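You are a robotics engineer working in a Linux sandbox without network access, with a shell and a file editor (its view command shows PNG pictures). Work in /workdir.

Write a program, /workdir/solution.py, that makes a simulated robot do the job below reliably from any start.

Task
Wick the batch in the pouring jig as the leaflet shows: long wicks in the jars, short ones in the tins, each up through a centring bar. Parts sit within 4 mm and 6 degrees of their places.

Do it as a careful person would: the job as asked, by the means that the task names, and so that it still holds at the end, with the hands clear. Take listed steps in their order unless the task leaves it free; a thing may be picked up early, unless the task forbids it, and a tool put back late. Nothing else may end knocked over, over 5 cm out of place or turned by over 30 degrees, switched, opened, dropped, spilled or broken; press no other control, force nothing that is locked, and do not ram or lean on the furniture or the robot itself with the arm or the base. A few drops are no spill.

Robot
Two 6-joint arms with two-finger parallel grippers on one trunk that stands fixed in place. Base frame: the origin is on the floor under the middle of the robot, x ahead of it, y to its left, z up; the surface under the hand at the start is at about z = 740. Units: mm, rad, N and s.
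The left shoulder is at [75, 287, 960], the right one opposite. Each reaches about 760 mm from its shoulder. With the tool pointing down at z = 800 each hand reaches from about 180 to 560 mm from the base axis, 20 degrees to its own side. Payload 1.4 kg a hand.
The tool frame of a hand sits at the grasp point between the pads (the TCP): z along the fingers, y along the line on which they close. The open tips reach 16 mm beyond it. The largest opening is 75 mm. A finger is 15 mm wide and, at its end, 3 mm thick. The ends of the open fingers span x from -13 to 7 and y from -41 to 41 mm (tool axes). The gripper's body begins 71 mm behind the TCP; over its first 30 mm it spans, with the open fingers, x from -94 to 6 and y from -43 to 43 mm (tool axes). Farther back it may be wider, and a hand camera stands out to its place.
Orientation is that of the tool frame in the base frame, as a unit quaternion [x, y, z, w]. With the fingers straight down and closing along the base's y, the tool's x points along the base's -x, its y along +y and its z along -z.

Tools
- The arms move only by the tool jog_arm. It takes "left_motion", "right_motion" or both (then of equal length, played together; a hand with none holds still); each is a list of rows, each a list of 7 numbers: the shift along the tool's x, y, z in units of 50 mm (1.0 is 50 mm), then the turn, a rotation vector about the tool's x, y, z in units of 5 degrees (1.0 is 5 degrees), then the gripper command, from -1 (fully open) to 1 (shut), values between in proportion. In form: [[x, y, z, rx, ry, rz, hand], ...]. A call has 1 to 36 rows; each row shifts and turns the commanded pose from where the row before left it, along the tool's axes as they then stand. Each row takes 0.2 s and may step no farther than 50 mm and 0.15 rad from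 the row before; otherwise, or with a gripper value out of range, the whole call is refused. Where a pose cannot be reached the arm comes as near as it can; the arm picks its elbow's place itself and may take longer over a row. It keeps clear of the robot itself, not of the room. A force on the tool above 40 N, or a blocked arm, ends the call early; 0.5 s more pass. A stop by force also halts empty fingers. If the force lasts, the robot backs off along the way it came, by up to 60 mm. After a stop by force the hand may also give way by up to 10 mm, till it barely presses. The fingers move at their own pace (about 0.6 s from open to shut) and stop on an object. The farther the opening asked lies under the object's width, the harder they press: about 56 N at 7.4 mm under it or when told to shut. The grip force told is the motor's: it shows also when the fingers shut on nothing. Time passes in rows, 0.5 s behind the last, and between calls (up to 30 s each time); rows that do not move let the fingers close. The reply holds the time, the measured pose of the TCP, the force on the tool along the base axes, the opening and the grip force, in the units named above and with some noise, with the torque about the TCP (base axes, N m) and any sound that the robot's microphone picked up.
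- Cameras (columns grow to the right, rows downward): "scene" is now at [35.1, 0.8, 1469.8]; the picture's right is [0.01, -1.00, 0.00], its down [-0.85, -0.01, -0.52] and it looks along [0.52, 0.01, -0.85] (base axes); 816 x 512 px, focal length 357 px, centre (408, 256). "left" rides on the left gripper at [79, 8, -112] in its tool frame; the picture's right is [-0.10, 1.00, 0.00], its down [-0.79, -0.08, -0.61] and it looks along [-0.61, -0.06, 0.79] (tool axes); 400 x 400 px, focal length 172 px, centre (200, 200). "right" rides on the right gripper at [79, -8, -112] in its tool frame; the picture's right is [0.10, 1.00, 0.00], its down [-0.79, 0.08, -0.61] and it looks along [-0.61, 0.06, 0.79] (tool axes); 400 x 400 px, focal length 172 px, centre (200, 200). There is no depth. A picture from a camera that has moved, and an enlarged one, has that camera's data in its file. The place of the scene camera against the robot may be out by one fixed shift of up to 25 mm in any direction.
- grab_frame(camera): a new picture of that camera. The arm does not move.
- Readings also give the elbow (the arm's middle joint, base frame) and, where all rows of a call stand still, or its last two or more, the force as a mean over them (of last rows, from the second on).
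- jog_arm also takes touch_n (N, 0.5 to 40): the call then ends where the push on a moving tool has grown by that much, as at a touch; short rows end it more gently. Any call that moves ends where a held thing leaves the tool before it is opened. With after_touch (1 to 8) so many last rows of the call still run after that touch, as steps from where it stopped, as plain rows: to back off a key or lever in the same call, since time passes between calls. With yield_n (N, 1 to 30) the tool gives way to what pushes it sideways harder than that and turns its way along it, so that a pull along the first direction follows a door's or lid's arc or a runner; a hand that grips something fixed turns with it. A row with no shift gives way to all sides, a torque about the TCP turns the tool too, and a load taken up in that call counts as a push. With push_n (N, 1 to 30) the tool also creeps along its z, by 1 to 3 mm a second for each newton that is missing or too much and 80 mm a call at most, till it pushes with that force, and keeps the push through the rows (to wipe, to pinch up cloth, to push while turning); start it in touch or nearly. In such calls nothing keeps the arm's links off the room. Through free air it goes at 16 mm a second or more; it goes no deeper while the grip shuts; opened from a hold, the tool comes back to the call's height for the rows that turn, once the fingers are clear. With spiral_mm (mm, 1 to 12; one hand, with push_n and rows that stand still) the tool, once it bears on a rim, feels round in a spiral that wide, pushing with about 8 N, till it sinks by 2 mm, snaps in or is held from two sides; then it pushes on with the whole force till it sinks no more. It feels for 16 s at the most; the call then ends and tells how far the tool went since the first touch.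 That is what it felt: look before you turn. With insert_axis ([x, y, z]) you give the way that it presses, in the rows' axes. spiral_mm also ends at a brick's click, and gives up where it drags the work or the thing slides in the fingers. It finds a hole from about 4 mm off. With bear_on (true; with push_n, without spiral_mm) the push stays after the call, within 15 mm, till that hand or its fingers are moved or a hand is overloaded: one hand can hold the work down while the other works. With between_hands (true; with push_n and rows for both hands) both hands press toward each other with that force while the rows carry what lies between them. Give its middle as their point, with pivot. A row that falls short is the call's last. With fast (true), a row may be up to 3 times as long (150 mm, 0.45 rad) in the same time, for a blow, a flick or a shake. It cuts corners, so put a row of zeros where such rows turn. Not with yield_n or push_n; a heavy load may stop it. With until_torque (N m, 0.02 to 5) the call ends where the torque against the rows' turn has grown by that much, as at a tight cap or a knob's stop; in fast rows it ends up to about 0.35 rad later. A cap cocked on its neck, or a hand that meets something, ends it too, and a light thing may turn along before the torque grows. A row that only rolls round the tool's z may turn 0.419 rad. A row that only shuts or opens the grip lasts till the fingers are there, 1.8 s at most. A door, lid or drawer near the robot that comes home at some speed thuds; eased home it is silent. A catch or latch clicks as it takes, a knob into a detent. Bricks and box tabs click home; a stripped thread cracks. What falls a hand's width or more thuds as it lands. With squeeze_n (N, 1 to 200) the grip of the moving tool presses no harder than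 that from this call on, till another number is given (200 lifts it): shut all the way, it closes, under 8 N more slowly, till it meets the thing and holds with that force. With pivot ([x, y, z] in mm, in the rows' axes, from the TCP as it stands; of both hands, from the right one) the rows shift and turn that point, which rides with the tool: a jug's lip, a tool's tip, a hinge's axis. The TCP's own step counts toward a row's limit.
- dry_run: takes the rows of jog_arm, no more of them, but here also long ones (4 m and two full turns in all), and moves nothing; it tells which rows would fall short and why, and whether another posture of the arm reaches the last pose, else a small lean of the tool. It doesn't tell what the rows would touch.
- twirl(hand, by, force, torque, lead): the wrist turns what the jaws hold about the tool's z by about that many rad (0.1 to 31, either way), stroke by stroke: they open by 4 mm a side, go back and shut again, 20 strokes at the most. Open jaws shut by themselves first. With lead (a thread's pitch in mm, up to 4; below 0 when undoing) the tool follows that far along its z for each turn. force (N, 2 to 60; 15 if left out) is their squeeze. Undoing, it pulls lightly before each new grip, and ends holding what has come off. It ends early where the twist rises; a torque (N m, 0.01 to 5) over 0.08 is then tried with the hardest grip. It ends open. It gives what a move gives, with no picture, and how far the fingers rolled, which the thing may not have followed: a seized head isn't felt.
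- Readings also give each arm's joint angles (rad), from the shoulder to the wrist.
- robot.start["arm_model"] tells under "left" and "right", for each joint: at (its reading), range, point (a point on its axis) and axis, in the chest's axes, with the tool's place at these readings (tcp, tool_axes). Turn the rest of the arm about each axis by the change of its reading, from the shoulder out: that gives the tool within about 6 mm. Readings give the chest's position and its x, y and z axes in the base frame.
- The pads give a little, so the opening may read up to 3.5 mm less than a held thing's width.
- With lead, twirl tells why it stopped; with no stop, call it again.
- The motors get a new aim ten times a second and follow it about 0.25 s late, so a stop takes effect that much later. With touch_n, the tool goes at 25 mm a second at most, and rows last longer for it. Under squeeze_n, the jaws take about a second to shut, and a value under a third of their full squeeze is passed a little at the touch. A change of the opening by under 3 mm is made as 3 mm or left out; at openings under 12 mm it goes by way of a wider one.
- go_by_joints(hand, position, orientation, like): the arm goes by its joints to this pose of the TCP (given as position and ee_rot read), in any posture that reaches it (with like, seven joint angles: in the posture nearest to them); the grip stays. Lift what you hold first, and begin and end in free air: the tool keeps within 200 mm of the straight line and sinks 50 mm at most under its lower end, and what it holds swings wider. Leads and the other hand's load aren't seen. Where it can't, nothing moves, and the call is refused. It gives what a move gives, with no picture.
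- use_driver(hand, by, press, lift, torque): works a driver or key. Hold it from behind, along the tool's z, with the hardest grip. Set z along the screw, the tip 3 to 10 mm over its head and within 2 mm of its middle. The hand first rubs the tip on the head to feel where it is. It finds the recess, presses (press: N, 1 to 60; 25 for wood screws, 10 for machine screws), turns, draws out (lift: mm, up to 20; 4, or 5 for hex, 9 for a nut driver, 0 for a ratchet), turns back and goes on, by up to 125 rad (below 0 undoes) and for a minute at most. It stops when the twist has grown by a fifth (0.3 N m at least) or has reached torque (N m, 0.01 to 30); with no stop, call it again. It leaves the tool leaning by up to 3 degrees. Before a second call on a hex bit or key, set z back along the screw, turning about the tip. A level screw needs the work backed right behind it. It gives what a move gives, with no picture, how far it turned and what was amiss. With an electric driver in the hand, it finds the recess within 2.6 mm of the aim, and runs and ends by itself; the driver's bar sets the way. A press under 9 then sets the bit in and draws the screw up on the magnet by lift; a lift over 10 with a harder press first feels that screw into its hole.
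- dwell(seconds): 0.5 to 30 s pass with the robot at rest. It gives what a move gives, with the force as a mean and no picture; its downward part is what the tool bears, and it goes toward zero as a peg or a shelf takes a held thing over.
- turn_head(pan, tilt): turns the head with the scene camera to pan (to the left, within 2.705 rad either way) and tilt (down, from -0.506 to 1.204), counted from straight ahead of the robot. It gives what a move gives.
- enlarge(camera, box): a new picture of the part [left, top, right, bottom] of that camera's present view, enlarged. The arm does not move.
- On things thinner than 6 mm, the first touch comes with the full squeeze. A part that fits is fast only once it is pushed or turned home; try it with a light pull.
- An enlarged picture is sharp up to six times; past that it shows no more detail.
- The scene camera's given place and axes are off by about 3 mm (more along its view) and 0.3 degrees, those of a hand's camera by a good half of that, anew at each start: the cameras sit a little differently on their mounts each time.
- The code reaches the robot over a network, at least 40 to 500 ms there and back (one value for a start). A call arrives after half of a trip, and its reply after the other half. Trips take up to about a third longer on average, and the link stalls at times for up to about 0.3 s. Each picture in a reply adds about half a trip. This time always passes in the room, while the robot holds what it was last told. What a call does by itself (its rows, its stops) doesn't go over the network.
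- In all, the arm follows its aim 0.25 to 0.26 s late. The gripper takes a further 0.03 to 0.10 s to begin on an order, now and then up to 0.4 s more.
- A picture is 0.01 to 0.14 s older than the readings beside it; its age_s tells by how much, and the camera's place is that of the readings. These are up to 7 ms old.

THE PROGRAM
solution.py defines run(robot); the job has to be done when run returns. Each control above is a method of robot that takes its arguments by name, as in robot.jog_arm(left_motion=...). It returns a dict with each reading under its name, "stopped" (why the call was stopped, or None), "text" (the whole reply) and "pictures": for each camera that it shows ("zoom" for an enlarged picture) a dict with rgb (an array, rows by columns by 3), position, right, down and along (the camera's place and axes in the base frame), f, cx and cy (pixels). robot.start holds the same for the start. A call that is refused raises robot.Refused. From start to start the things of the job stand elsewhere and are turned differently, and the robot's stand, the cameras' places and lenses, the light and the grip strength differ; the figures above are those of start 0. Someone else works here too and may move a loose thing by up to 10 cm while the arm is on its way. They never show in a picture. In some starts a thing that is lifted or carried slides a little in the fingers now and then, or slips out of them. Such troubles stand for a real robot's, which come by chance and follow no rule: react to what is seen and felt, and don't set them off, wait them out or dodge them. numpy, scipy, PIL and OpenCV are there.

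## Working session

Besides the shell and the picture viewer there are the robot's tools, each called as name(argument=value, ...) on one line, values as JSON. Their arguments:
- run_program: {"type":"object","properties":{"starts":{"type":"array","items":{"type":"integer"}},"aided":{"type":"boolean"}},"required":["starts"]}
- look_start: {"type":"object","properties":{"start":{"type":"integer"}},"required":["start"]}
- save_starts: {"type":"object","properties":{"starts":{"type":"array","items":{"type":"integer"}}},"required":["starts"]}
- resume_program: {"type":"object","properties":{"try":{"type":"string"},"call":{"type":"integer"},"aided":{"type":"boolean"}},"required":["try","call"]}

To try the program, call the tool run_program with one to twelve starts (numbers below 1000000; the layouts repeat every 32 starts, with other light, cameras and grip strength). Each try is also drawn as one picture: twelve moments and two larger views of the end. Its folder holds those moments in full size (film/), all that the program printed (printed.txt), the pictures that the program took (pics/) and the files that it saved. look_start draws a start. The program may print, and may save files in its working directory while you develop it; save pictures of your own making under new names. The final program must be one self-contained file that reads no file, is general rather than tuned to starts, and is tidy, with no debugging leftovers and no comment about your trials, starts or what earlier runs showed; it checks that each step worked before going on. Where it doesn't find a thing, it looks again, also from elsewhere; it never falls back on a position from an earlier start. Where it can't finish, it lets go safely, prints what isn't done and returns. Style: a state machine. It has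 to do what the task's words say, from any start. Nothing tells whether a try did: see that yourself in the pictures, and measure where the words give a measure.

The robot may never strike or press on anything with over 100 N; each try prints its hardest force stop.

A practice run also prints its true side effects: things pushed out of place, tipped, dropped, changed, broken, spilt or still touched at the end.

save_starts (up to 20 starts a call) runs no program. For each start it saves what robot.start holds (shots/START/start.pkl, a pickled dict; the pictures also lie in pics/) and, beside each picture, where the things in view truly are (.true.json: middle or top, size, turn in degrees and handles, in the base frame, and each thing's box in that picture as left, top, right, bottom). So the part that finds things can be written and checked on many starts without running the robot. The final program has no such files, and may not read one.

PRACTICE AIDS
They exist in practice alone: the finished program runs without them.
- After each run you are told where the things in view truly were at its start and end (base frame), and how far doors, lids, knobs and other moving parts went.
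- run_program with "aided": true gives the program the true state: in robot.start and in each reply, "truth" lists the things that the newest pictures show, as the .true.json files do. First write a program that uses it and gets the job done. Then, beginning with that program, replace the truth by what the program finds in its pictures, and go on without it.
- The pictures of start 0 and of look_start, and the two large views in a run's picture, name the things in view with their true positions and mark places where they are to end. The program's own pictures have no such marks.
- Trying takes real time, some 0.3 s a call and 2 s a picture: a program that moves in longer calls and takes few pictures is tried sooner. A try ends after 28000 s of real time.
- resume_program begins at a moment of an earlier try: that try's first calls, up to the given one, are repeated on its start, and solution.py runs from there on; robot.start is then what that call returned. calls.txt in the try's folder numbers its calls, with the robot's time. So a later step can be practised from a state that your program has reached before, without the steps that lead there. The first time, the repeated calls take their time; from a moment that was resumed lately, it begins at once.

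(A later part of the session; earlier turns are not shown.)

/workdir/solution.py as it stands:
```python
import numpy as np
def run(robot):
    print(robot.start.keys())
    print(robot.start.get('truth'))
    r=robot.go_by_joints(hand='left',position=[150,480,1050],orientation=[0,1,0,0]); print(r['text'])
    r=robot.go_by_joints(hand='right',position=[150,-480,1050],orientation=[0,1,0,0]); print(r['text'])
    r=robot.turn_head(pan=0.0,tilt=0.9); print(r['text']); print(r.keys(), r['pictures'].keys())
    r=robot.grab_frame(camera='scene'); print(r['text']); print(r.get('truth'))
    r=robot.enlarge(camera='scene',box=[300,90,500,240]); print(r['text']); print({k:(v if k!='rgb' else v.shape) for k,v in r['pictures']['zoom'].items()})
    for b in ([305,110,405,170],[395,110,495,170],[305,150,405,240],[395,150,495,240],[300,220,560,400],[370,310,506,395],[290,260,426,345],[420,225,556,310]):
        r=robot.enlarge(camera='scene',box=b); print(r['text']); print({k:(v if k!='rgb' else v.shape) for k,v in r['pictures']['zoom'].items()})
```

run_program(starts=[0], aided=true)

```text
start 0: the program crashed; ended at 0 s after 1 calls; force stops 0; side effects: none; picture: runs/003_start0/film.png
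truly, at the start (base frame, mm): amber jar middle [393.0, 210.0, 774.0], turned 167.0 degrees; long wick middle [314.0, -145.0, 789.0], turned -59.0 degrees; low tin middle [627.0, -93.0, 760.0], turned 71.0 degrees; centring bar middle [321.0, 36.0, 748.0], turned 36.0 degrees; amber jar middle [559.0, 133.0, 774.0], turned 13.0 degrees; long wick middle [462.0, -261.0, 789.0], turned -61.0 degrees; centring bar middle [409.0, 28.0, 748.0], turned -95.0 degrees; low tin middle [554.0, -193.0, 760.0], turned 10.0 degrees; short wick middle [456.0, 304.0, 775.0], turned -54.0 degrees; centring bar middle [381.0, -145.0, 748.0], turned -32.0 degrees; amber jar middle [641.0, 35.0, 774.0], turned -105.0 degrees; long wick middle [592.0, -261.0, 789.0], turned -81.0 degrees; centring bar middle [647.0, -242.0, 748.0], turned -79.0 degrees; rotor hub middle [390.0, -490.0, 755.0], turned -90.0 degrees; rotor vane middle [484.0, -472.0, 764.0], turned -90.0 degrees; rotor vane middle [484.0, -354.0, 764.0], turned 90.0 degrees
truly, at the end (base frame, mm): amber jar middle [393.0, 210.0, 774.0], turned 167.0 degrees; long wick middle [314.0, -145.0, 789.0], turned -59.0 degrees; low tin middle [627.0, -93.0, 760.0], turned 71.0 degrees; centring bar middle [321.0, 36.0, 748.0], turned 36.0 degrees; amber jar middle [559.0, 133.0, 774.0], turned 13.0 degrees; long wick middle [462.0, -261.0, 789.0], turned -61.0 degrees; centring bar middle [409.0, 28.0, 748.0], turned -95.0 degrees; low tin middle [554.0, -193.0, 760.0], turned 10.0 degrees; short wick middle [456.0, 304.0, 775.0], turned -54.0 degrees; centring bar middle [381.0, -145.0, 748.0], turned -32.0 degrees; amber jar middle [641.0, 35.0, 774.0], turned -105.0 degrees; long wick middle [592.0, -261.0, 789.0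], turned -81.0 degrees; centring bar middle [647.0, -242.0, 748.0], turned -79.0 degrees; rotor hub middle [390.0, -490.0, 755.0], turned -90.0 degrees; rotor vane middle [484.0, -472.0, 764.0], turned -90.0 degrees; rotor vane middle [484.0, -354.0, 764.0], turned 90.0 degrees
.0, 'tilt': 0, 'foot_top_z': [740.0, 780.0]}, {'name': 'centring bar', 'centre': [321.0, 36.0, 748.0], 'size': [70.0, 20.0, 16.0], 'yaw': 36.0, 'tilt': 0, 'foot_top_z': [740.0, 756.0]}, {'name': 'amber jar', 'centre': [559.0, 133.0, 774.0], 'size': [54.0, 54.0, 68.0], 'yaw': 13.0, 'tilt': 0, 'foot_top_z': [740.0, 808.0]}, {'name': 'long wick', 'centre': [462.0, -261.0, 789.0], 'size': [20.0, 20.0, 98.0], 'yaw': -61.0, 'tilt': 0, 'foot_top_z': [740.0, 838.0]}, {'name': 'centring bar', 'centre': [409.0, 28.0, 748.0], 'size': [70.0, 20.0, 16.0], 'yaw': -95.0, 'tilt': 0, 'foot_top_z': [740.0, 756.0]}, {'name': 'low tin', 'centre': [554.0, -193.0, 760.0], 'size': [54.0, 54.0, 40.0], 'yaw': 10.0, 'tilt': 0, 'foot_top_z': [740.0, 780.0]}, {'name': 'short wick', 'centre': [456.0, 304.0, 775.0], 'size': [20.0, 20.0, 70.0], 'yaw': -54.0, 'tilt': 0, 'foot_top_z': [740.0, 810.0]}, {'name': 'centring bar', 'centre': [381.0, -145.0, 748.0], 'size': [70.0, 20.0, 16.0], 'yaw': -32.0, 'tilt': 0, 'foot_top_z': [740.0, 756.0]}, {'name': 'amber jar', 'centre': [641.0, 35.0, 774.0], 'size': [54.0, 54.0, 68.0], 'yaw': -105.0, 'tilt': 0, 'foot_top_z': [740.0, 808.0]}, {'name': 'long wick', 'centre': [592.0, -261.0, 789.0], 'size': [20.0, 20.0, 98.0], 'yaw': -81.0, 'tilt': 0, 'foot_top_z': [740.0, 838.0]}, {'name': 'centring bar', 'centre': [647.0, -242.0, 748.0], 'size': [70.0, 20.0, 16.0], 'yaw': -79.0, 'tilt': 0, 'foot_top_z': [740.0, 756.0]}, {'name': 'rotor hub', 'centre': [390.0, -490.0, 755.0], 'size': [56.0, 56.0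, 31.0], 'yaw': -90.0, 'tilt': 0, 'foot_top_z': [740.0, 771.0]}, {'name': 'rotor vane', 'centre': [484.0, -472.0, 764.0], 'size': [100.0, 34.0, 30.0], 'yaw': -90.0, 'tilt': 3, 'foot_top_z': [747.0, 782.0]}, {'name': 'rotor vane', 'centre': [484.0, -354.0, 764.0], 'size': [100.0, 34.0, 30.0], 'yaw': 90.0, 'tilt': 3, 'foot_top_z': [747.0, 782.0]}]
Traceback (most recent call last):
  File "solution.py", line 5, in run
    r=robot.go_by_joints(hand='left',position=[150,480,1050],orientation=[0,1,0,0]); print(r['text'])
Refused: it found no way there; nothing moved
```

```bash
cd /workdir; cat > kin0.py <<'EOF'
import numpy as np, pickle
from scipy.spatial.transform import Rotation as Rot
def load(s): return pickle.load(open(f'shots/{s}/start.pkl','rb'))
if __name__=='__main__':
    np.set_printoptions(precision=2,suppress=True,linewidth=200)
    for s in range(32):
        S=load(s)
        print(s,S['chest position'],np.array(S['chest axes']).ravel()[[1,2,5]],S['head pan, tilt'],S['left_position'],S['right_position'],S['pictures']['scene']['position'],S['pictures']['scene']['f'],S['pictures']['left']['f'],S['pictures']['right']['f'])
    # zero pose geometry
    for s in range(4):
      S=load(s)
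      for h in ('left','right'):
        m=S['arm_model'][h]
        P=np.array(m['point']);A=np.array(m['axis']);at=np.array(m['at'])
        R=np.eye(3);t=np.zeros(3);out=[]
        for i in range(7):
            out.append((R@P[i]+t,R@A[i]))
            if i==2: continue
            Ri=Rot.from_rotvec(A[i]/np.linalg.norm(A[i])*([0,0,0,np.pi/2,np.pi/2,np.pi/2,0][i]-at[i])).as_matrix()
            t=t+R@(P[i]-Ri@P[i]);R=R@Ri
        print(h,[ (a,b) for a,b in out],R@np.array(m['tcp'])+t,(R@np.array(m['tool_axes']).T).T.ravel())
EOF
python3 kin0.py
```

```text
0 [-0.1, -0.2, 960.1] [0. 0. 0.] [0.01, 1.025] [253.5, 99.6, 1022.6] [268.6, -454.7, 1009.7] [  35.1    0.8 1469.8] 357.0 172.2 172.2
1 [0.2, -0.1, 959.9] [0. 0. 0.] [0.058, 1.19] [321.8, 85.8, 961.9] [308.5, -123.2, 996.1] [  19.8    3.8 1457.5] 305.2 172.2 172.2
2 [-0.1, -0.1, 960.1] [0. 0. 0.] [-0.047, 1.108] [325.6, 223.1, 960.9] [267.4, -59.0, 1001.5] [  27.6   -3.5 1463.2] 389.8 172.2 172.2
3 [0.2, -0.2, 960.0] [0. 0. 0.] [0.122, 1.056] [282.4, 272.1, 1006.5] [306.7, -378.1, 958.8] [  31.8    9.5 1467.2] 338.6 172.2 172.2
4 [0.0, -0.0, 959.9] [0. 0. 0.] [0.185, 1.112] [336.0, 208.4, 961.3] [255.9, -94.7, 1013.9] [  26.1   13.5 1463. ] 393.6 172.2 172.2
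5 [0.0, -0.1, 959.8] [0. 0. 0.] [0.309, 1.098] [323.4, 227.0, 961.2] [272.7, -18.2, 961.8] [  25.2   22.7 1464.1] 311.3 172.2 172.2
6 [0.1, 0.0, 960.2] [0. 0. 0.] [0.141, 1.072] [269.9, 287.5, 1021.7] [302.8, -392.7, 958.5] [  30.2   10.9 1465.9] 390.2 172.2 172.2
7 [-0.1, -0.2, 960.0] [0. 0. 0.] [0.332, 1.133] [316.5, 281.4, 961.1] [270.6, -27.3, 989.0] [  21.6   23.2 1461.5] 333.7 172.2 172.2
8 [-0.2, -0.1, 960.0] [0. 0. 0.] [0.272, 1.107] [331.3, 262.2, 961.2] [268.0, -57.5, 960.9] [  25.1   19.9 1463.4] 422.6 172.2 172.2
9 [-0.0, -0.2, 959.9] [0. 0. 0.] [-0.389, 1.117] [310.3, 119.6, 962.0] [302.4, -141.5, 1021.0] [  21.5  -27.6 1462.6] 383.7 172.2 172.2
10 [-0.1, 0.1, 960.0] [0. 0. 0.] [0.414, 1.148] [301.5, 357.1, 991.8] [315.6, -345.9, 958.9] [  18.1   28.1 1460.4] 316.5 172.2 172.2
11 [-0.1, 0.0, 959.9] [0. 0. 0.] [0.325, 0.901] [308.9, 247.0, 982.8] [291.6, -418.2, 984.6] [  40.3   29.  1480.4] 346.2 172.2 172.2
12 [-0.0, -0.0, 960.0] [0. 0. 0.] [-0.106, 1.066] [286.8, 425.1, 958.8] [234.0, -498.5, 960.3] [  30.9   -8.3 1466.4] 325.6 172.2 172.2
13 [-0.0, 0.0, 959.9] [0. 0. 0.] [0.147, 1.073] [260.5, 465.9, 960.2] [313.2, -117.8, 988.9] [  30.    11.3 1465.8] 313.7 172.2 172.2
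14 [-0.1, 0.0, 960.0] [0. 0. 0.] [0.103, 1.098] [302.3, 144.0, 961.2] [258.1, -91.8, 1006.7] [  28.2    7.7 1464. ] 350.4 172.2 172.2
15 [-0.0, 0.0, 960.0] [0. 0. 0.] [0.051, 1.03] [280.8, 179.6, 1014.1] [286.6, -425.3, 958.6] [  34.6    4.1 1469.3] 311.6 172.2 172.2
16 [0.1, -0.0, 960.0] [0. 0. 0.] [-0.426, 1.087] [294.2, 408.9, 983.7] [291.1, -265.6, 1001.8] [  22.8  -31.3 1464.8] 394.9 172.2 172.2
17 [-0.1, -0.2, 959.8] [-0.  0.  0.] [0.635, 0.834] [312.6, 352.1, 960.9] [314.7, -349.3, 958.0] [  31.    56.8 1486.6] 325.3 172.2 172.2
18 [-0.1, 0.2, 960.0] [0. 0. 0.] [-0.012, 1.065] [314.0, 117.3, 961.7] [298.9, -145.8, 1013.5] [  31.6   -0.9 1466.5] 409.0 172.2 172.2
19 [0.1, -0.1, 959.9] [0. 0. 0.] [-0.199, 1.08] [263.9, 59.4, 962.3] [335.2, -210.0, 961.3] [  28.7  -15.1 1465.3] 311.9 172.2 172.2
20 [-0.0, 0.1, 960.1] [0. 0. 0.] [-0.258, 1.089] [269.5, 52.1, 961.8] [333.7, -209.5, 961.4] [  26.9  -19.3 1464.6] 405.2 172.2 172.2
21 [-0.0, 0.0, 960.0] [0. 0. 0.] [-0.091, 1.044] [285.5, 425.4, 958.4] [326.2, -222.8, 960.9] [  33.2   -7.1 1468.1] 344.9 172.2 172.2
22 [-0.3, 0.0, 959.9] [0. 0. 0.] [0.298, 0.955] [312.0, 115.1, 961.5] [265.7, -456.4, 1015.2] [  37.    25.5 1475.6] 402.3 172.2 172.2
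23 [-0.1, -0.1, 960.0] [0. 0. 0.] [0.206, 1.016] [310.9, 244.0, 1027.0] [287.0, -419.3, 961.4] [  34.2   16.7 1470.4] 356.0 172.2 172.2
24 [-0.1, -0.1, 959.9] [0. 0. 0.] [-0.03, 0.988] [311.2, 241.3, 1007.9] [292.6, -420.6, 1016.2] [  38.2   -2.5 1472.8] 388.7 172.2 172.2
25 [0.0, 0.1, 960.1] [0. 0. 0.] [-0.323, 0.953] [352.3, 177.9, 961.5] [315.8, -109.3, 983.4] [  36.6  -27.6 1475.8] 313.8 172.2 172.2
26 [-0.0, -0.1, 959.9] [0. 0. 0.] [-0.15, 1.119] [345.2, 193.1, 961.9] [352.7, -175.4, 961.7] [  25.9  -10.9 1462.5] 407.5 172.2 172.2
27 [-0.1, -0.2, 959.9] [0. 0. 0.] [-0.169, 1.127] [266.8, 460.9, 959.6] [313.5, -117.6, 961.6] [  24.9  -12.2 1461.9] 367.1 172.2 172.2
28 [-0.1, -0.1, 960.0] [0. 0. 0.] [-0.194, 1.108] [268.2, 49.4, 962.3] [350.0, -181.9, 962.0] [  26.4  -14.3 1463.2] 391.1 172.2 172.2
29 [0.0, -0.1, 960.0] [0. 0. 0.] [-0.058, 1.089] [300.7, 138.5, 961.7] [310.5, -121.1, 997.4] [  29.4   -4.3 1464.7] 343.3 172.2 172.2
30 [0.1, -0.1, 959.9] [0. 0. 0.] [-0.051, 0.995] [347.7, 183.7, 961.4] [264.6, -70.4, 1014.4] [  37.5   -4.2 1472.1] 314.2 172.2 172.2
31 [-0.1, -0.1, 960.1] [0. 0. 0.] [-0.093, 1.077] [315.4, 105.0, 961.9] [346.9, -190.3, 961.7] [  30.3   -7.1 1465.7] 402.9 172.2 172.2
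left [(array([ 60. , 300. , -40.9]), array([ 0.,  0., -1.])), (array([ 80.01, 299.92,   0.  ]), array([0., 1., 0.])), (array([ 80.01, 299.92,   0.  ]), array([0., 0., 0.])), (array([ 80.02, 299.95, 264.03]), array([0., 1., 0.])), (array([325.05, 299.94, 323.99]), array([0., 1., 0.])), (array([364.53, 299.95, 250.05]), array([ 1., -0.,  0.])), (array([324.98, 300.  , 214.69]), array([-0., -0.,  1.]))] [281.02 300.    83.67] [-1.  0. -0.  0.  1.  0.  0.  0. -1.]
right [(array([  60. , -300. ,  -40.9]), array([0., 0., 1.])), (array([  79.96, -299.95,    0.  ]), array([-0.,  1.,  0.])), (array([  79.96, -299.95,    0.  ]), array([0., 0., 0.])), (array([  79.97, -299.95,  264.02]), array([-0.,  1.,  0.])), (array([ 325.04, -299.99,  323.99]), array([-0.,  1., -0.])), (array([ 364.53, -300.04,  249.98]), array([-1., -0.,  0.])), (array([ 325.06, -300.01,  214.68]), array([-0., -0., -1.]))] [ 280.96 -299.93   83.64] [-1. -0.  0.  0.  1. -0. -0. -0. -1.]
left [(array([ 60. , 300. , -40.9]), array([ 0.,  0., -1.])), (array([ 80.03, 299.96,  -0.  ]), array([-0.,  1.,  0.])), (array([ 80.03, 299.96,  -0.  ]), array([0., 0., 0.])), (array([ 80.05, 299.96, 263.98]), array([-0.,  1.,  0.])), (array([324.99, 300.02, 323.96]), array([-0.,  1., -0.])), (array([364.52, 300.02, 250.  ]), array([ 1.,  0., -0.])), (array([324.98, 300.04, 214.66]), array([0., 0., 1.]))] [280.99 300.02  83.68] [-1.  0.  0.  0.  1. -0. -0. -0. -1.]
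right [(array([  60. , -300. ,  -40.9]), array([0., 0., 1.])), (array([  79.96, -299.95,    0.  ]), array([0., 1., 0.])), (array([  79.96, -299.95,    0.  ]), array([0., 0., 0.])), (array([  80.01, -299.96,  263.97]), array([0., 1., 0.])), (array([ 324.98, -299.99,  324.02]), array([ 0.,  1., -0.])), (array([ 364.44, -300.02,  250.07]), array([-1.,  0., -0.])), (array([ 325.01, -299.97,  214.71]), array([ 0.,  0., -1.]))] [ 281.08 -300.01   83.75] [-1.  0. -0.  0.  1.  0.  0.  0. -1.]
left [(array([ 60. , 300. , -40.9]), array([ 0.,  0., -1.])), (array([ 80.01, 299.93,   0.  ]), array([-0.,  1.,  0.])), (array([ 80.01, 299.93,   0.  ]), array([0., 0., 0.])), (array([ 80.01, 299.92, 263.95]), array([-0.,  1., -0.])), (array([325.  , 299.95, 323.94]), array([-0.,  1., -0.])), (array([364.53, 300.02, 249.97]), array([1., 0., 0.])), (array([325.01, 299.96, 214.64]), array([ 0., -0.,  1.]))] [281.05 300.05  83.72] [-1.  0.  0.  0.  1.  0. -0.  0. -1.]
right [(array([  60. , -300. ,  -40.9]), array([0., 0., 1.])), (array([  80.01, -299.98,    0.  ]), array([-0.,  1.,  0.])), (array([  80.01, -299.98,    0.  ]), array([0., 0., 0.])), (array([  79.98, -300.02,  264.01]), array([-0.,  1., -0.])), (array([ 325.  , -299.97,  323.96]), array([-0.,  1., -0.])), (array([ 364.47, -299.92,  249.94]), array([-1., -0.,  0.])), (array([ 325.03, -300.  ,  214.66]), array([-0., -0., -1.]))] [ 280.94 -300.07   83.69] [-1. -0.  0. -0.  1. -0. -0. -0. -1.]
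left [(array([ 60. , 300. , -40.9]), array([ 0.,  0., -1.])), (array([ 80.01, 299.93,   0.  ]), array([0., 1., 0.])), (array([ 80.01, 299.93,   0.  ]), array([0., 0., 0.])), (array([ 80.06, 299.99, 264.04]), array([ 0.,  1., -0.])), (array([325.  , 299.9 , 323.97]), array([ 0.,  1., -0.])), (array([364.52, 299.94, 249.96]), array([ 1., -0., -0.])), (array([325.06, 299.94, 214.67]), array([ 0., -0.,  1.]))] [280.97 300.03  83.66] [-1.  0.  0.  0.  1.  0. -0.  0. -1.]
right [(array([  60. , -300. ,  -40.9]), array([0., 0., 1.])), (array([  79.96, -300.03,    0.  ]), array([0., 1., 0.])), (array([  79.96, -300.03,    0.  ]), array([0., 0., 0.])), (array([  80.01, -299.98,  264.05]), array([0., 1., 0.])), (array([ 325.  , -299.97,  324.03]), array([ 0.,  1., -0.])), (array([ 364.48, -299.99,  249.94]), array([-1.,  0.,  0.])), (array([ 324.96, -300.03,  214.72]), array([-0., -0., -1.]))] [ 280.94 -300.07   83.65] [-1.  0.  0.  0.  1. -0. -0. -0. -1.]
```

```bash
cd /workdir; cat > kin.py <<'EOF'
import numpy as np
from scipy.spatial.transform import Rotation as Rot
SIDE={'left':1.0,'right':-1.0}
LO=np.array([-2.583,-1.536,0.035,-1.536,0.035,-2.059]); HI=np.array([3.019,2.059,3.054,1.536,3.107,2.059])
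def rx(a): c,s=np.cos(a),np.sin(a); return np.array([[1,0,0],[0,c,-s],[0,s,c]])
def ry(a): c,s=np.cos(a),np.sin(a); return np.array([[c,0,s],[0,1,0],[-s,0,c]])
def rz(a): c,s=np.cos(a),np.sin(a); return np.array([[c,-s,0],[s,c,0],[0,0,1]])
DOWN=np.diag([-1.,1.,-1.])
def fk(hand,q,full=False):
    s=SIDE[hand]
    R=rz(-s*q[0]); p=np.array([60,300*s,960.])+R@[20,0,0]; P=[p]
    R=R@ry(q[1]); p=p+R@[0,0,264]; P.append(p)
    R=R@ry(q[2]-np.pi/2); p=p+R@[245,0,60]; P.append(p)
    R=R@ry(q[3]-np.pi/2); p=p+R@[0,0,-74]; P.append(p)
    R=R@rx(s*(q[4]-np.pi/2))@rz(s*q[5]); p=p+R@[-44,0,-166.3]
    return (p,R@DOWN,P) if full else (p,R@DOWN)
def ik(hand,p,R):
    s=SIDE[hand]
    W=p-44*R[:,0]-166.3*R[:,2]-[60,300*s,960]
    az=np.arctan2(W[1],W[0]); M=rz(-az)@R@DOWN; z=-M[:,2]
    pitch=np.arctan2(-z[0],-z[2]); side=np.arcsin(np.clip(z[1],-1,1))
    N=rx(-side)@ry(-pitch)@M; roll=np.arctan2(N[1,0],N[0,0])
    a=np.hypot(W[0],W[1])-20+74*np.sin(pitch); b=W[2]+74*np.cos(pitch)
    l2=np.hypot(245,60); c=(a*a+b*b-264**2-l2**2)/(2*264*l2)
    if abs(c)>1: return None
    e=np.arccos(c); q2=np.arctan2(a,b)-np.arctan2(l2*np.sin(e),264+l2*np.cos(e)); q3=e+np.arctan2(60,245)
    return np.array([-s*az,q2,q3,pitch+np.pi-q2-q3,np.pi/2+s*side,s*roll])
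def margin(q): return -1 if q is None else min((q-LO).min(),(HI-q).min())
if __name__=='__main__':
    from kin0 import load
    np.set_printoptions(precision=3,suppress=True)
    for s in range(3):
        S=load(s)
        for h in SIDE:
            q=np.delete(S[h+'_joint angles'],2); p,R=fk(h,q)
            print(p-S[h+'_position'],(Rot.from_quat(S[h+'_ee_rot']).inv()*Rot.from_matrix(R)).as_rotvec(),ik(h,p,R)-q)
    q=np.array([.3,.5,1.2,.7,1.1,.9])
    for h in SIDE: print(ik(h,*fk(h,q)))
EOF
python3 kin.py
cat > lib0.py <<'EOF'
import pickle
def rows_to(p0,R0,p1,R1,g,step=40.,rstep=0.14,nmin=1):
    rv=Rot.from_matrix(R0.T@R1).as_rotvec()
    n=max(nmin,int(np.ceil(max(np.linalg.norm(p1-p0)/step,np.linalg.norm(rv)/rstep))))
    rows=[];R=R0;dR=Rot.from_rotvec(rv/n).as_matrix()
    for i in range(n):
        rows.append([*(R.T@(p1-p0)/n/50),*(rv/n/np.radians(5)),g]);R=R@dR
    return [[float(v) for v in r] for r in rows]
def pose(r,h): return np.array(r[h+'_position']),Rot.from_quat(r[h+'_ee_rot']).as_matrix()
EOF
cat kin.py | sed '/^if __name__/,$d' > solution.py; cat lib0.py >> solution.py; cat >> solution.py <<'EOF'
def run(robot):
    r=robot.start
    for h in SIDE:
        p,R=fk(h,[-1.1,0.0,1.6,1.4,np.pi/2,0])
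        r=robot.go_by_joints(hand=h,position=list(p),orientation=list(Rot.from_matrix(R).as_quat())); print(p,r['text'])
    r=robot.turn_head(pan=0.0,tilt=0.9); print(r['text']); print(r.keys(), r['pictures'].keys())
    r=robot.grab_frame(camera='scene'); print(r['text']); print(r.get('truth'))
    r=robot.enlarge(camera='scene',box=[300,90,500,240]); print(r['text']); print({k:(v if k!='rgb' else v.shape) for k,v in r['pictures']['zoom'].items()})
    for b in ([305,110,405,170],[395,110,495,170],[305,150,405,240],[395,150,495,240],[300,220,560,400],[370,310,506,395],[290,260,426,345],[420,225,556,310]):
        r=robot.enlarge(camera='scene',box=b); print(r['text']); print({k:(v if k!='rgb' else v.shape) for k,v in r['pictures']['zoom'].items()})
EOF
```

```text
[ 0.131  0.181 -0.094] [ 0.001  0.001 -0.003] [ 0.  0. -0.  0.  0.  0.]
[ 0.016 -0.342  0.504] [ 0.001 -0.001  0.   ] [ 0. -0.  0.  0.  0.  0.]
[-0.046  0.408 -0.105] [ 0.     0.002 -0.001] [ 0. -0.  0. -0.  0.  0.]
[ 0.13  -0.215 -0.278] [-0.001 -0.001  0.001] [-0.  0.  0. -0.  0. -0.]
[ 0.229  0.142 -0.213] [-0.002 -0.    -0.   ] [ 0.  0. -0.  0.  0.  0.]
[ 0.059 -0.401  0.306] [-0.  0.  0.] [ 0. -0.  0. -0.  0.  0.]
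[0.3 0.5 1.2 0.7 1.1 0.9]
[0.3 0.5 1.2 0.7 1.1 0.9]
```

run_program(starts=[0])

```text
start 0: the program ran to its end; ended at 7 s after 13 calls; force stops 0; side effects: none; picture: runs/004_start0/film.png
truly, at the start (base frame, mm): amber jar middle [393.0, 210.0, 774.0], turned 167.0 degrees; long wick middle [314.0, -145.0, 789.0], turned -59.0 degrees; low tin middle [627.0, -93.0, 760.0], turned 71.0 degrees; centring bar middle [321.0, 36.0, 748.0], turned 36.0 degrees; amber jar middle [559.0, 133.0, 774.0], turned 13.0 degrees; long wick middle [462.0, -261.0, 789.0], turned -61.0 degrees; centring bar middle [409.0, 28.0, 748.0], turned -95.0 degrees; low tin middle [554.0, -193.0, 760.0], turned 10.0 degrees; short wick middle [456.0, 304.0, 775.0], turned -54.0 degrees; centring bar middle [381.0, -145.0, 748.0], turned -32.0 degrees; amber jar middle [641.0, 35.0, 774.0], turned -105.0 degrees; long wick middle [592.0, -261.0, 789.0], turned -81.0 degrees; centring bar middle [647.0, -242.0, 748.0], turned -79.0 degrees; rotor hub middle [390.0, -490.0, 755.0], turned -90.0 degrees; rotor vane middle [484.0, -472.0, 764.0], turned -90.0 degrees; rotor vane middle [484.0, -354.0, 764.0], turned 90.0 degrees
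truly, at the end (base frame, mm): amber jar middle [393.0, 210.0, 774.0], turned 167.0 degrees; long wick middle [314.0, -145.0, 789.0], turned -59.0 degrees; centring bar middle [598.0, 223.0, 748.0], turned 170.0 degrees; low tin middle [627.0, -93.0, 760.0], turned 71.0 degrees; short wick middle [666.0, 244.0, 775.0], turned 90.0 degrees; centring bar middle [321.0, 36.0, 748.0], turned 36.0 degrees; amber jar middle [559.0, 133.0, 774.0], turned 13.0 degrees; long wick middle [462.0, -261.0, 789.0], turned -61.0 degrees; centring bar middle [409.0, 28.0, 748.0], turned -95.0 degrees; low tin middle [554.0, -193.0, 760.0], turned 10.0 degrees; short wick middle [456.0, 304.0, 775.0], turned -54.0 degrees; centring bar middle [381.0, -145.0, 748.0], turned -32.0 degrees; amber jar middle [641.0, 35.0, 774.0], turned -105.0 degrees; long wick middle [592.0, -261.0, 789.0], turned -81.0 degrees; centring bar middle [647.0, -242.0, 748.0], turned -79.0 degrees; rotor hub middle [390.0, -490.0, 755.0], turned -90.0 degrees
-6.205e-01]), 'along': array([ 6.205e-01, -4.000e-04, -7.842e-01]), 'f': 2913.4, 'cx': 840.5, 'cy': 1202.6, 'age_s': 0.047, 'rgb': (512, 816, 3)}
8.16 times; it has an f, cx and cy of its own
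{'position': array([ 4.4900e+01, -1.0000e-01,  1.4804e+03]), 'right': array([-7.e-04, -1.e+00,  0.e+00]), 'down': array([-7.842e-01,  5.000e-04, -6.205e-01]), 'along': array([ 6.205e-01, -4.000e-04, -7.842e-01]), 'f': 2913.4, 'cx': 106.1, 'cy': 1202.6, 'age_s': 0.029, 'rgb': (512, 816, 3)}
5.69 times; it has an f, cx and cy of its own
{'position': array([ 4.4900e+01, -1.0000e-01,  1.4804e+03]), 'right': array([-7.e-04, -1.e+00,  0.e+00]), 'down': array([-7.842e-01,  5.000e-04, -6.205e-01]), 'along': array([ 6.205e-01, -4.000e-04, -7.842e-01]), 'f': 2031.1, 'cx': 709.5, 'cy': 603.0, 'age_s': 0.035, 'rgb': (512, 816, 3)}
5.69 times; it has an f, cx and cy of its own
{'position': array([ 4.4900e+01, -1.0000e-01,  1.4804e+03]), 'right': array([-7.e-04, -1.e+00,  0.e+00]), 'down': array([-7.842e-01,  5.000e-04, -6.205e-01]), 'along': array([ 6.205e-01, -4.000e-04, -7.842e-01]), 'f': 2031.1, 'cx': 197.5, 'cy': 603.0, 'age_s': 0.017, 'rgb': (512, 816, 3)}
2.84 times; it has an f, cx and cy of its own
{'position': array([ 4.4900e+01, -1.0000e-01,  1.4804e+03]), 'right': array([-7.e-04, -1.e+00,  0.e+00]), 'down': array([-7.842e-01,  5.000e-04, -6.205e-01]), 'along': array([ 6.205e-01, -4.000e-04, -7.842e-01]), 'f': 1015.6, 'cx': 345.4, 'cy': 102.4, 'age_s': 0.022, 'rgb': (512, 816, 3)}
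6.00 times; it has an f, cx and cy of its own
{'position': array([ 4.4900e+01, -1.0000e-01,  1.4804e+03]), 'right': array([-7.e-04, -1.e+00,  0.e+00]), 'down': array([-7.842e-01,  5.000e-04, -6.205e-01]), 'along': array([ 6.205e-01, -4.000e-04, -7.842e-01]), 'f': 2142.2, 'cx': 228.0, 'cy': -323.0, 'age_s': 0.038, 'rgb': (512, 816, 3)}
6.00 times; it has an f, cx and cy of its own
{'position': array([ 4.4900e+01, -1.0000e-01,  1.4804e+03]), 'right': array([-7.e-04, -1.e+00,  0.e+00]), 'down': array([-7.842e-01,  5.000e-04, -6.205e-01]), 'along': array([ 6.205e-01, -4.000e-04, -7.842e-01]), 'f': 2142.2, 'cx': 708.0, 'cy': -23.0, 'age_s': 0.043, 'rgb': (512, 816, 3)}
6.00 times; it has an f, cx and cy of its own
{'position': array([ 4.4900e+01, -1.0000e-01,  1.4804e+03]), 'right': array([-7.e-04, -1.e+00,  0.e+00]), 'down': array([-7.842e-01,  5.000e-04, -6.205e-01]), 'along': array([ 6.205e-01, -4.000e-04, -7.842e-01]), 'f': 2142.2, 'cx': -72.0, 'cy': 187.0, 'age_s': 0.025, 'rgb': (512, 816, 3)}
```

```bash
cd /workdir; ls -R runs/004_start0 | head -70; head -c 3500 runs/004_start0/printed.txt; cat runs/004_start0/calls.txt
```

```text
runs/004_start0:
calls.txt
film
film.png
pics
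printed.txt
solution.py

runs/004_start0/film:
00_0s.png
01_0s.png
02_0s.png
03_5s.png
04_5s.png
05_5s.png
06_5s.png
07_5s.png
08_5s.png
09_7s.png
10_7s.png
11_7s.png

runs/004_start0/pics:
000_left.json
000_left.png
000_right.json
000_right.png
000_scene.json
000_scene.png
004_scene.json
004_scene.png
005_zoom.json
005_zoom.png
006_zoom.json
006_zoom.png
007_zoom.json
007_zoom.png
008_zoom.json
008_zoom.png
009_zoom.json
009_zoom.png
010_zoom.json
010_zoom.png
011_zoom.json
011_zoom.png
012_zoom.json
012_zoom.png
013_zoom.json
013_zoom.png
[ 176.57373699  529.03937553 1032.71605593] t: 2.0
left_position: [177.4, 531.7, 1032.4]
left_ee_rot: [-0.522, 0.85, 0.042, 0.058]
left_force: [1.2, 1.7, 1.4]
left_ft_torque: [0.07, 0.05, 0.06]
left_opening: 75.0
left_gripper_force: 0.0
left_joint angles: [-1.096, 0.009, 0.0, 1.592, 1.398, 1.581, 0.005]
left_elbow: [70.2, 319.9, 1224.1]
right_position: [268.8, -454.6, 1009.7]
right_ee_rot: [0.001, 1.0, -0.007, 0.002]
right_force: [0.8, -0.6, 0.5]
right_ft_torque: [-0.03, -0.04, 0.02]
right_opening: 75.0
right_gripper_force: 0.2
right_joint angles: [-0.545, 0.087, 0.0, 1.614, 1.428, 1.581, -0.543]
right_elbow: [97.1, -321.9, 1223.1]
chest position: [-0.1, -0.2, 960.1]
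chest axes: [[1.0, 0.0001, 0.0], [-0.0001, 1.0, 0.0], [0.0, 0.0, 1.0]]
head pan, tilt: [0.01, 1.025]
[ 176.57373699 -529.03937553 1032.71605593] t: 3.2
left_position: [177.5, 531.6, 1032.4]
left_ee_rot: [-0.523, 0.849, 0.041, 0.059]
left_force: [1.1, 1.8, 1.6]
left_ft_torque: [0.01, 0.03, 0.05]
left_opening: 75.0
left_gripper_force: 0.1
left_joint angles: [-1.096, 0.009, 0.0, 1.592, 1.398, 1.581, 0.007]
left_elbow: [70.2, 319.9, 1224.1]
right_position: [177.7, -529.5, 1030.4]
right_ee_rot: [0.515, 0.854, -0.038, 0.055]
right_force: [0.9, -2.1, 1.7]
right_ft_torque: [0.02, 0.03, 0.01]
right_opening: 75.0
right_gripper_force: 0.0
right_joint angles: [-1.093, 0.009, 0.0, 1.602, 1.398, 1.578, -0.007]
right_elbow: [70.0, -320.0, 1223.9]
chest position: [-0.1, -0.2, 960.1]
chest axes: [[1.0, -0.0001, 0.0], [0.0001, 1.0, 0.0], [0.0, 0.0, 1.0]]
head pan, tilt: [0.01, 1.025]
t: 4.4
left_position: [177.3, 531.7, 1032.3]
left_ee_rot: [-0.523, 0.849, 0.041, 0.059]
left_force: [1.8, 2.0, 1.5]
left_ft_torque: [0.06, 0.0, 0.04]
left_opening: 75.0
left_gripper_force: 0.2
left_joint angles: [-1.098, 0.009, 0.0, 1.592, 1.398, 1.581, 0.005]
left_elbow: [70.2, 319.9, 1224.1]
right_position: [176.9, -529.8, 1030.2]
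right_ee_rot: [0.516, 0.854, -0.038, 0.055]
right_force: [-0.1, -2.1, 0.4]
right_ft_torque: [-0.01, 0.05, -0.01]
right_opening: 75.0
right_gripper_force: 0.0
right_joint angles: [-1.094, 0.009, 0.0, 1.602, 1.398, 1.58, -0.007]
right_elbow: [70.0, -320.0, 1223.9]
chest position: [-0.1, -0.2, 960.1]
chest axes: [[1.0, 0.0, 0.0], [0.0, 1.0, 0.0], [0.0, 0.0, 1.0]]
head pan, tilt: [0.0, 0.902]
dict_keys(['stopped', 'text', 't', 'left_position', 'left_ee_rot', 'left_force', 'left_ft_torque', 'left_opening', 'left_gripper_force', 'left_joint angles', 'left_elbow', 'right_position', 'right_ee_rot', 'right_force', 'right_ft_torque', 'right_opening', 'right_gripper_force', 'right_joint angles', 'right_elbow', 'chest position', 'chest axes', 'head pan, tilt', 'pictures']) dict_keys([])
taken
None
3.41 times; it has an f, cx and cy of its own
{'position': array([ 4.4900e+01, -1.0000e-01,  1.4804e+03]), 'right': array([-7.e-04, -1.e+00,  0.e+00]), 'down': array([-7.842e-01,  5.000e-04, -6.205e-01]), 'along': array([ 6.205e-01, -4.000e-04, -7.842e-01]), 'f': 1218.7, 'cx': 435.3, 'cy': 566.6, 'age_s': 0.018, 'rgb': (512, 816, 3)}
8.16 times; it has an f, cx and cy of its own
{'position': array([ 4.4900e+01, -1.0000e-01,  1.4804e+03]), 'right': array([-7.e-04, -1.e+00,  0.e+00]), 'down': array([-7.842e-01,  5.000e-04, -6.205e-01]), 'along': array([ 6.205e-01, -4.000e-04, -7.842e-01]), 'f': 2913.4, 'cx': 840.5, 'cy': 1202.6, 'age_s': 0.047, 'rgb': (512, 816, 3)}
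8.16 times; it has an f, cx and cy of its own
{'position': array([ 4.4900e+01, -1.0000e-01,  1.4804e+03]), 'right': array([-7.e-04, -1.e+00,1 2.0 s go_by_joints
2 3.2 s go_by_joints
3 4.4 s turn_head
4 4.6 s grab_frame
5 4.8 s enlarge
6 5.1 s enlarge
7 5.3 s enlarge
8 5.5 s enlarge
9 5.8 s enlarge
10 6.0 s enlarge
11 6.3 s enlarge
12 6.5 s enlarge
13 6.8 s enlarge
```

View /workdir/runs/004_start0/film.png

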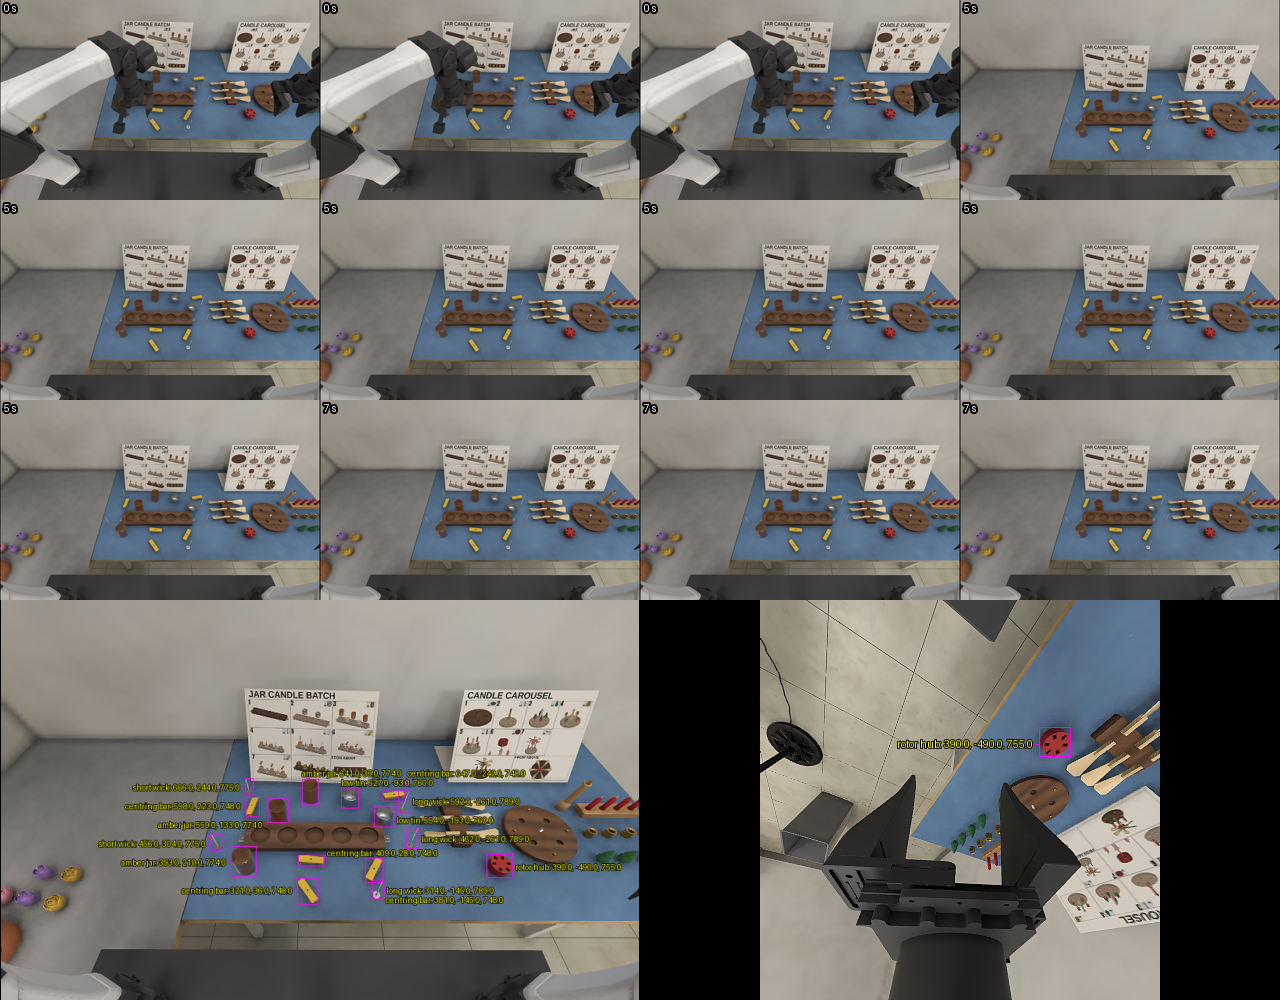

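```bash
cd /workdir; cat > mont.py <<'EOF'
import sys
from PIL import Image, ImageDraw
def mont(out,files,cols=2,scale=1.0,label=False):
    ims=[Image.open(f).convert('RGB') for f in files]
    w=int(max(i.width for i in ims)*scale);h=int(max(i.height for i in ims)*scale)
    W=Image.new('RGB',(w*cols,h*((len(ims)+cols-1)//cols)))
    for k,i in enumerate(ims):
        i=i.resize((int(i.width*scale),int(i.height*scale)),Image.LANCZOS)
        if label: ImageDraw.Draw(i).text((3,3),'/'.join(files[k].split('/')[-3:]).replace('/pics',''),fill=(255,255,0))
        W.paste(i,((k%cols)*w,(k//cols)*h))
    W.save(out)
if __name__=='__main__': mont(sys.argv[1],sys.argv[4:],int(sys.argv[2]),float(sys.argv[3]),True)
EOF
P=runs/004_start0/pics; python3 mont.py v/a.png 2 1 $P/00[6-9]_zoom.png; python3 mont.py v/b.png 2 1 $P/01[0-3]_zoom.png
```

```text
(no output)
```

View /workdir/v/a.png

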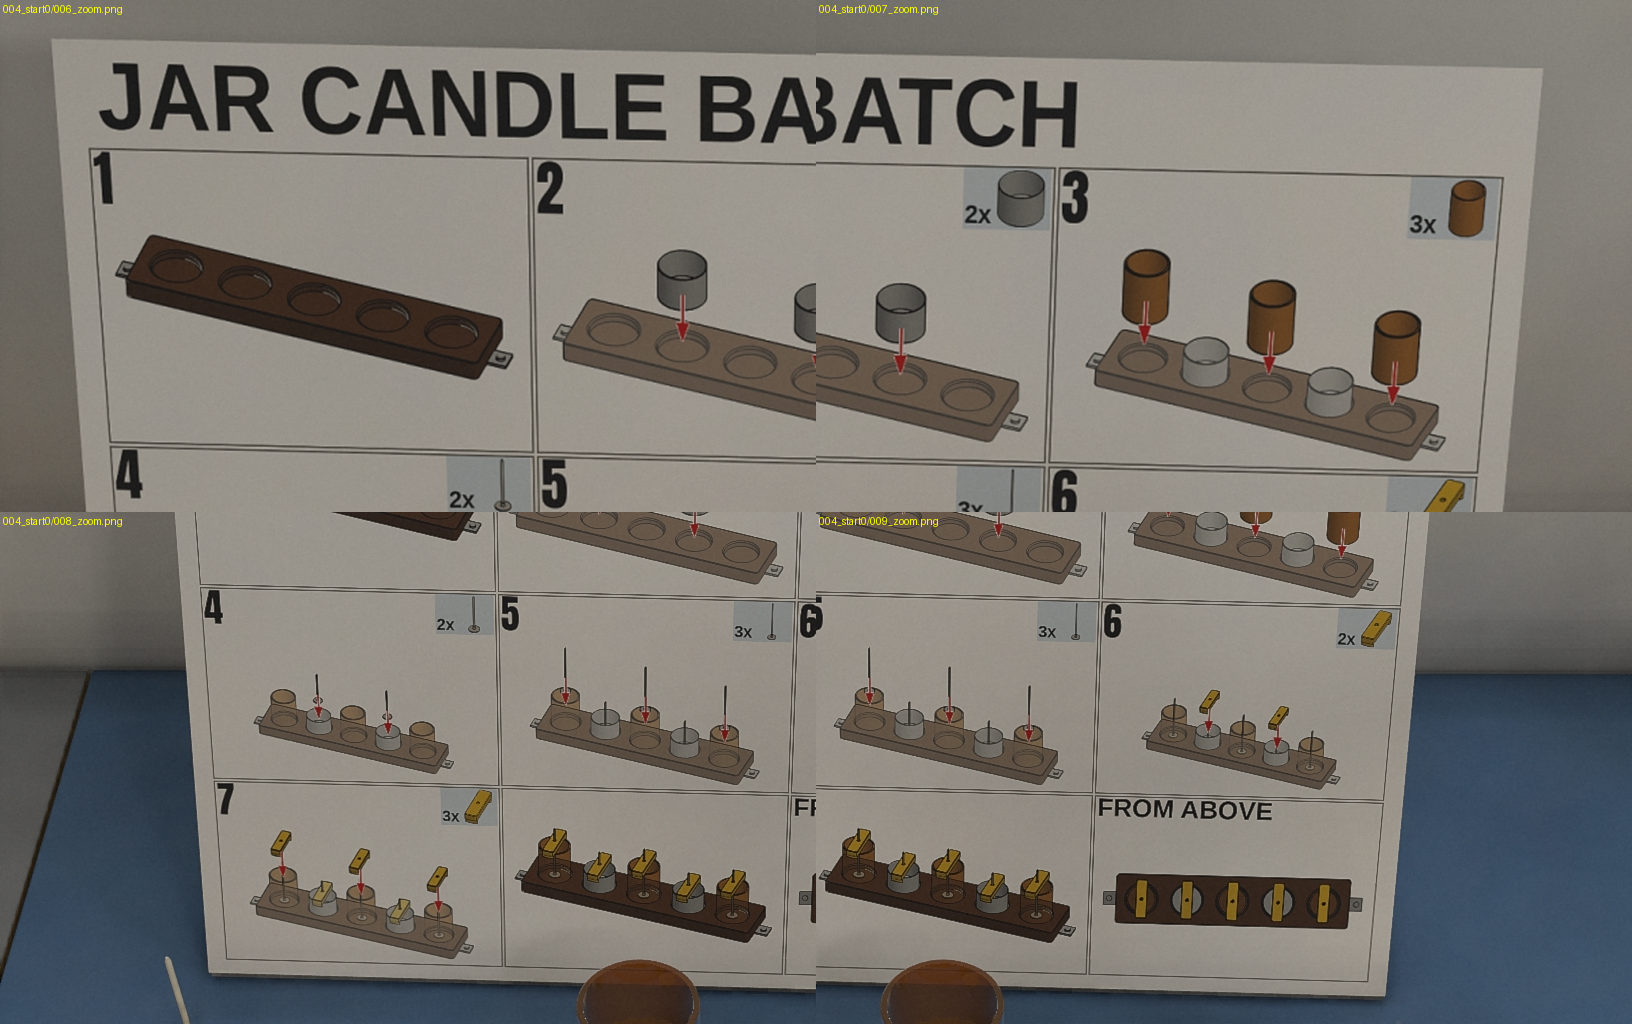

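View /workdir/v/b.png

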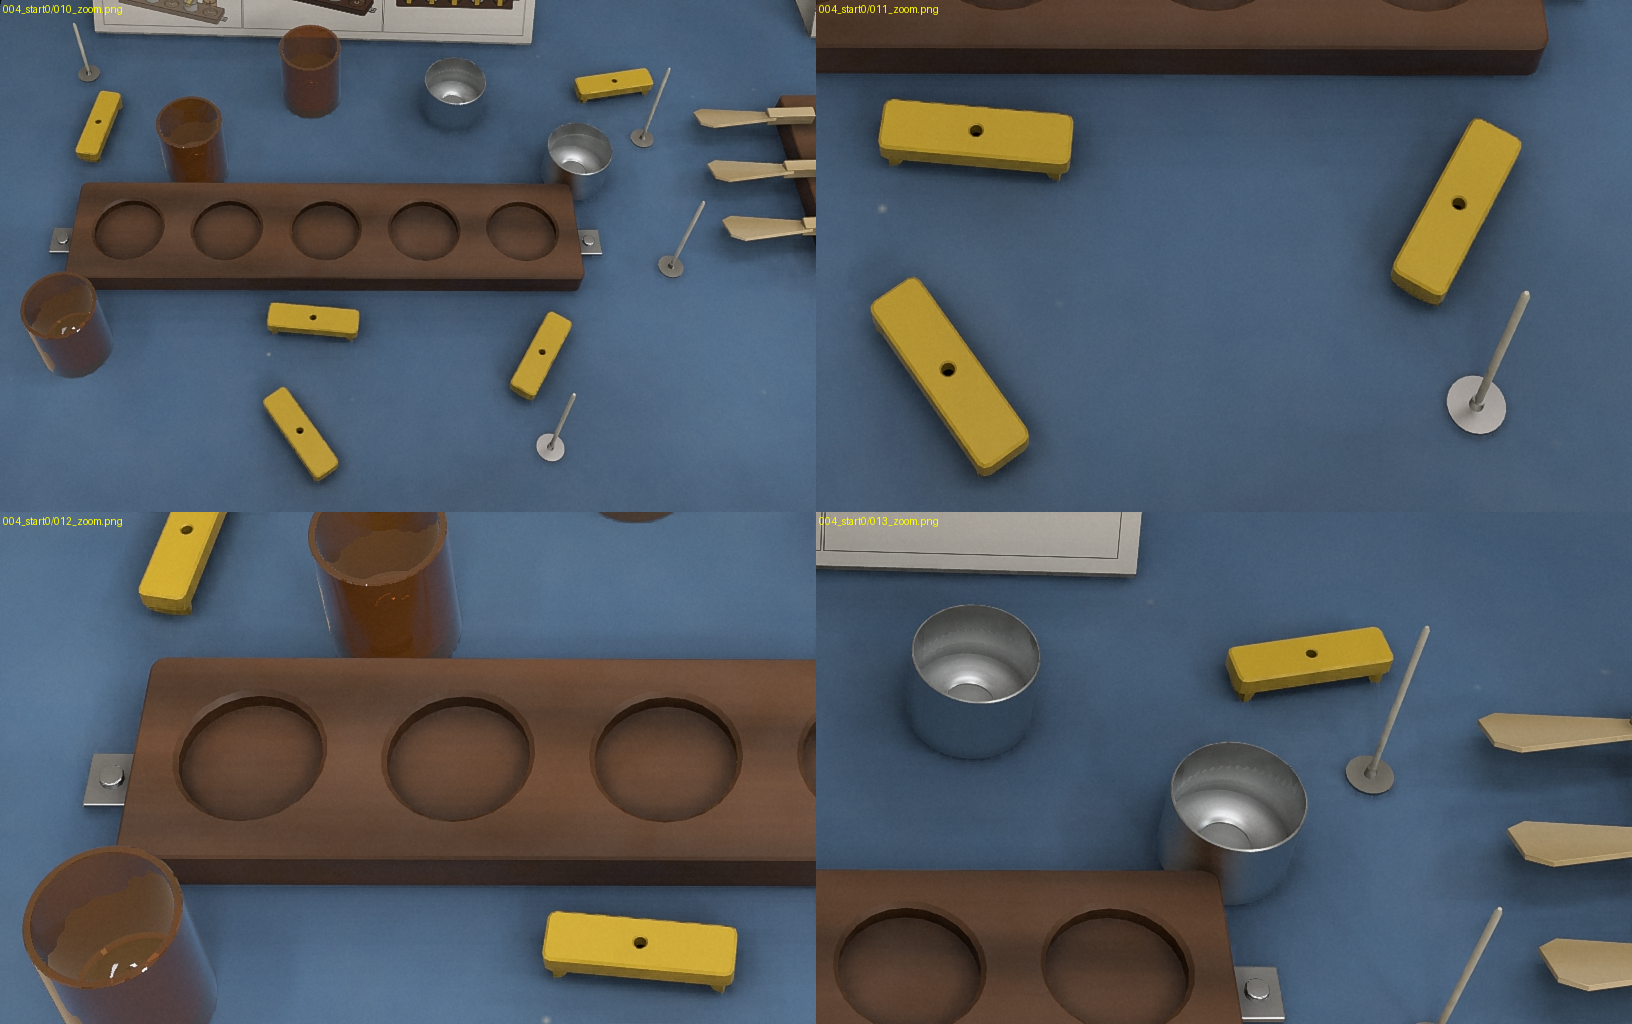

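```bash
cd /workdir; cat kin.py | sed '/^if __name__/,$d' > solution.py; cat lib0.py >> solution.py; cat >> solution.py <<'EOF'
import json,time
def proj(p,X):
    d=np.asarray(X,float)-p['position']; z=d@p['along']
    return np.stack([p['cx']+p['f']*(d@p['right'])/z,p['cy']+p['f']*(d@p['down'])/z],-1)
def run(robot):
    r=robot.start
    for h in SIDE:
        p,R=fk(h,[-1.1,0.0,1.6,1.4,np.pi/2,0])
        r=robot.go_by_joints(hand=h,position=list(p),orientation=list(Rot.from_matrix(R).as_quat()))
    r=robot.turn_head(pan=0.0,tilt=1.0)
    r=robot.grab_frame(camera='scene'); pic=r['pictures']['scene']; T=[r['truth']]
    def zoom(x0,x1,y0,y1):
        uv=proj(pic,[[x,y,z] for x in (x0,x1) for y in (y0,y1) for z in (740,840)])
        r=robot.enlarge(camera='scene',box=[float(v) for v in (*uv.min(0),*uv.max(0))]); T.append(r.get('truth'))
    zoom(190,720,-360,460)
    for x0,x1 in ((190,450),(420,720)):
        for y0,y1 in ((20,460),(-360,80)): zoom(x0,x1,y0,y1)
    json.dump(T,open('truth.json','w'))
EOF
```

```text
(no output)
```

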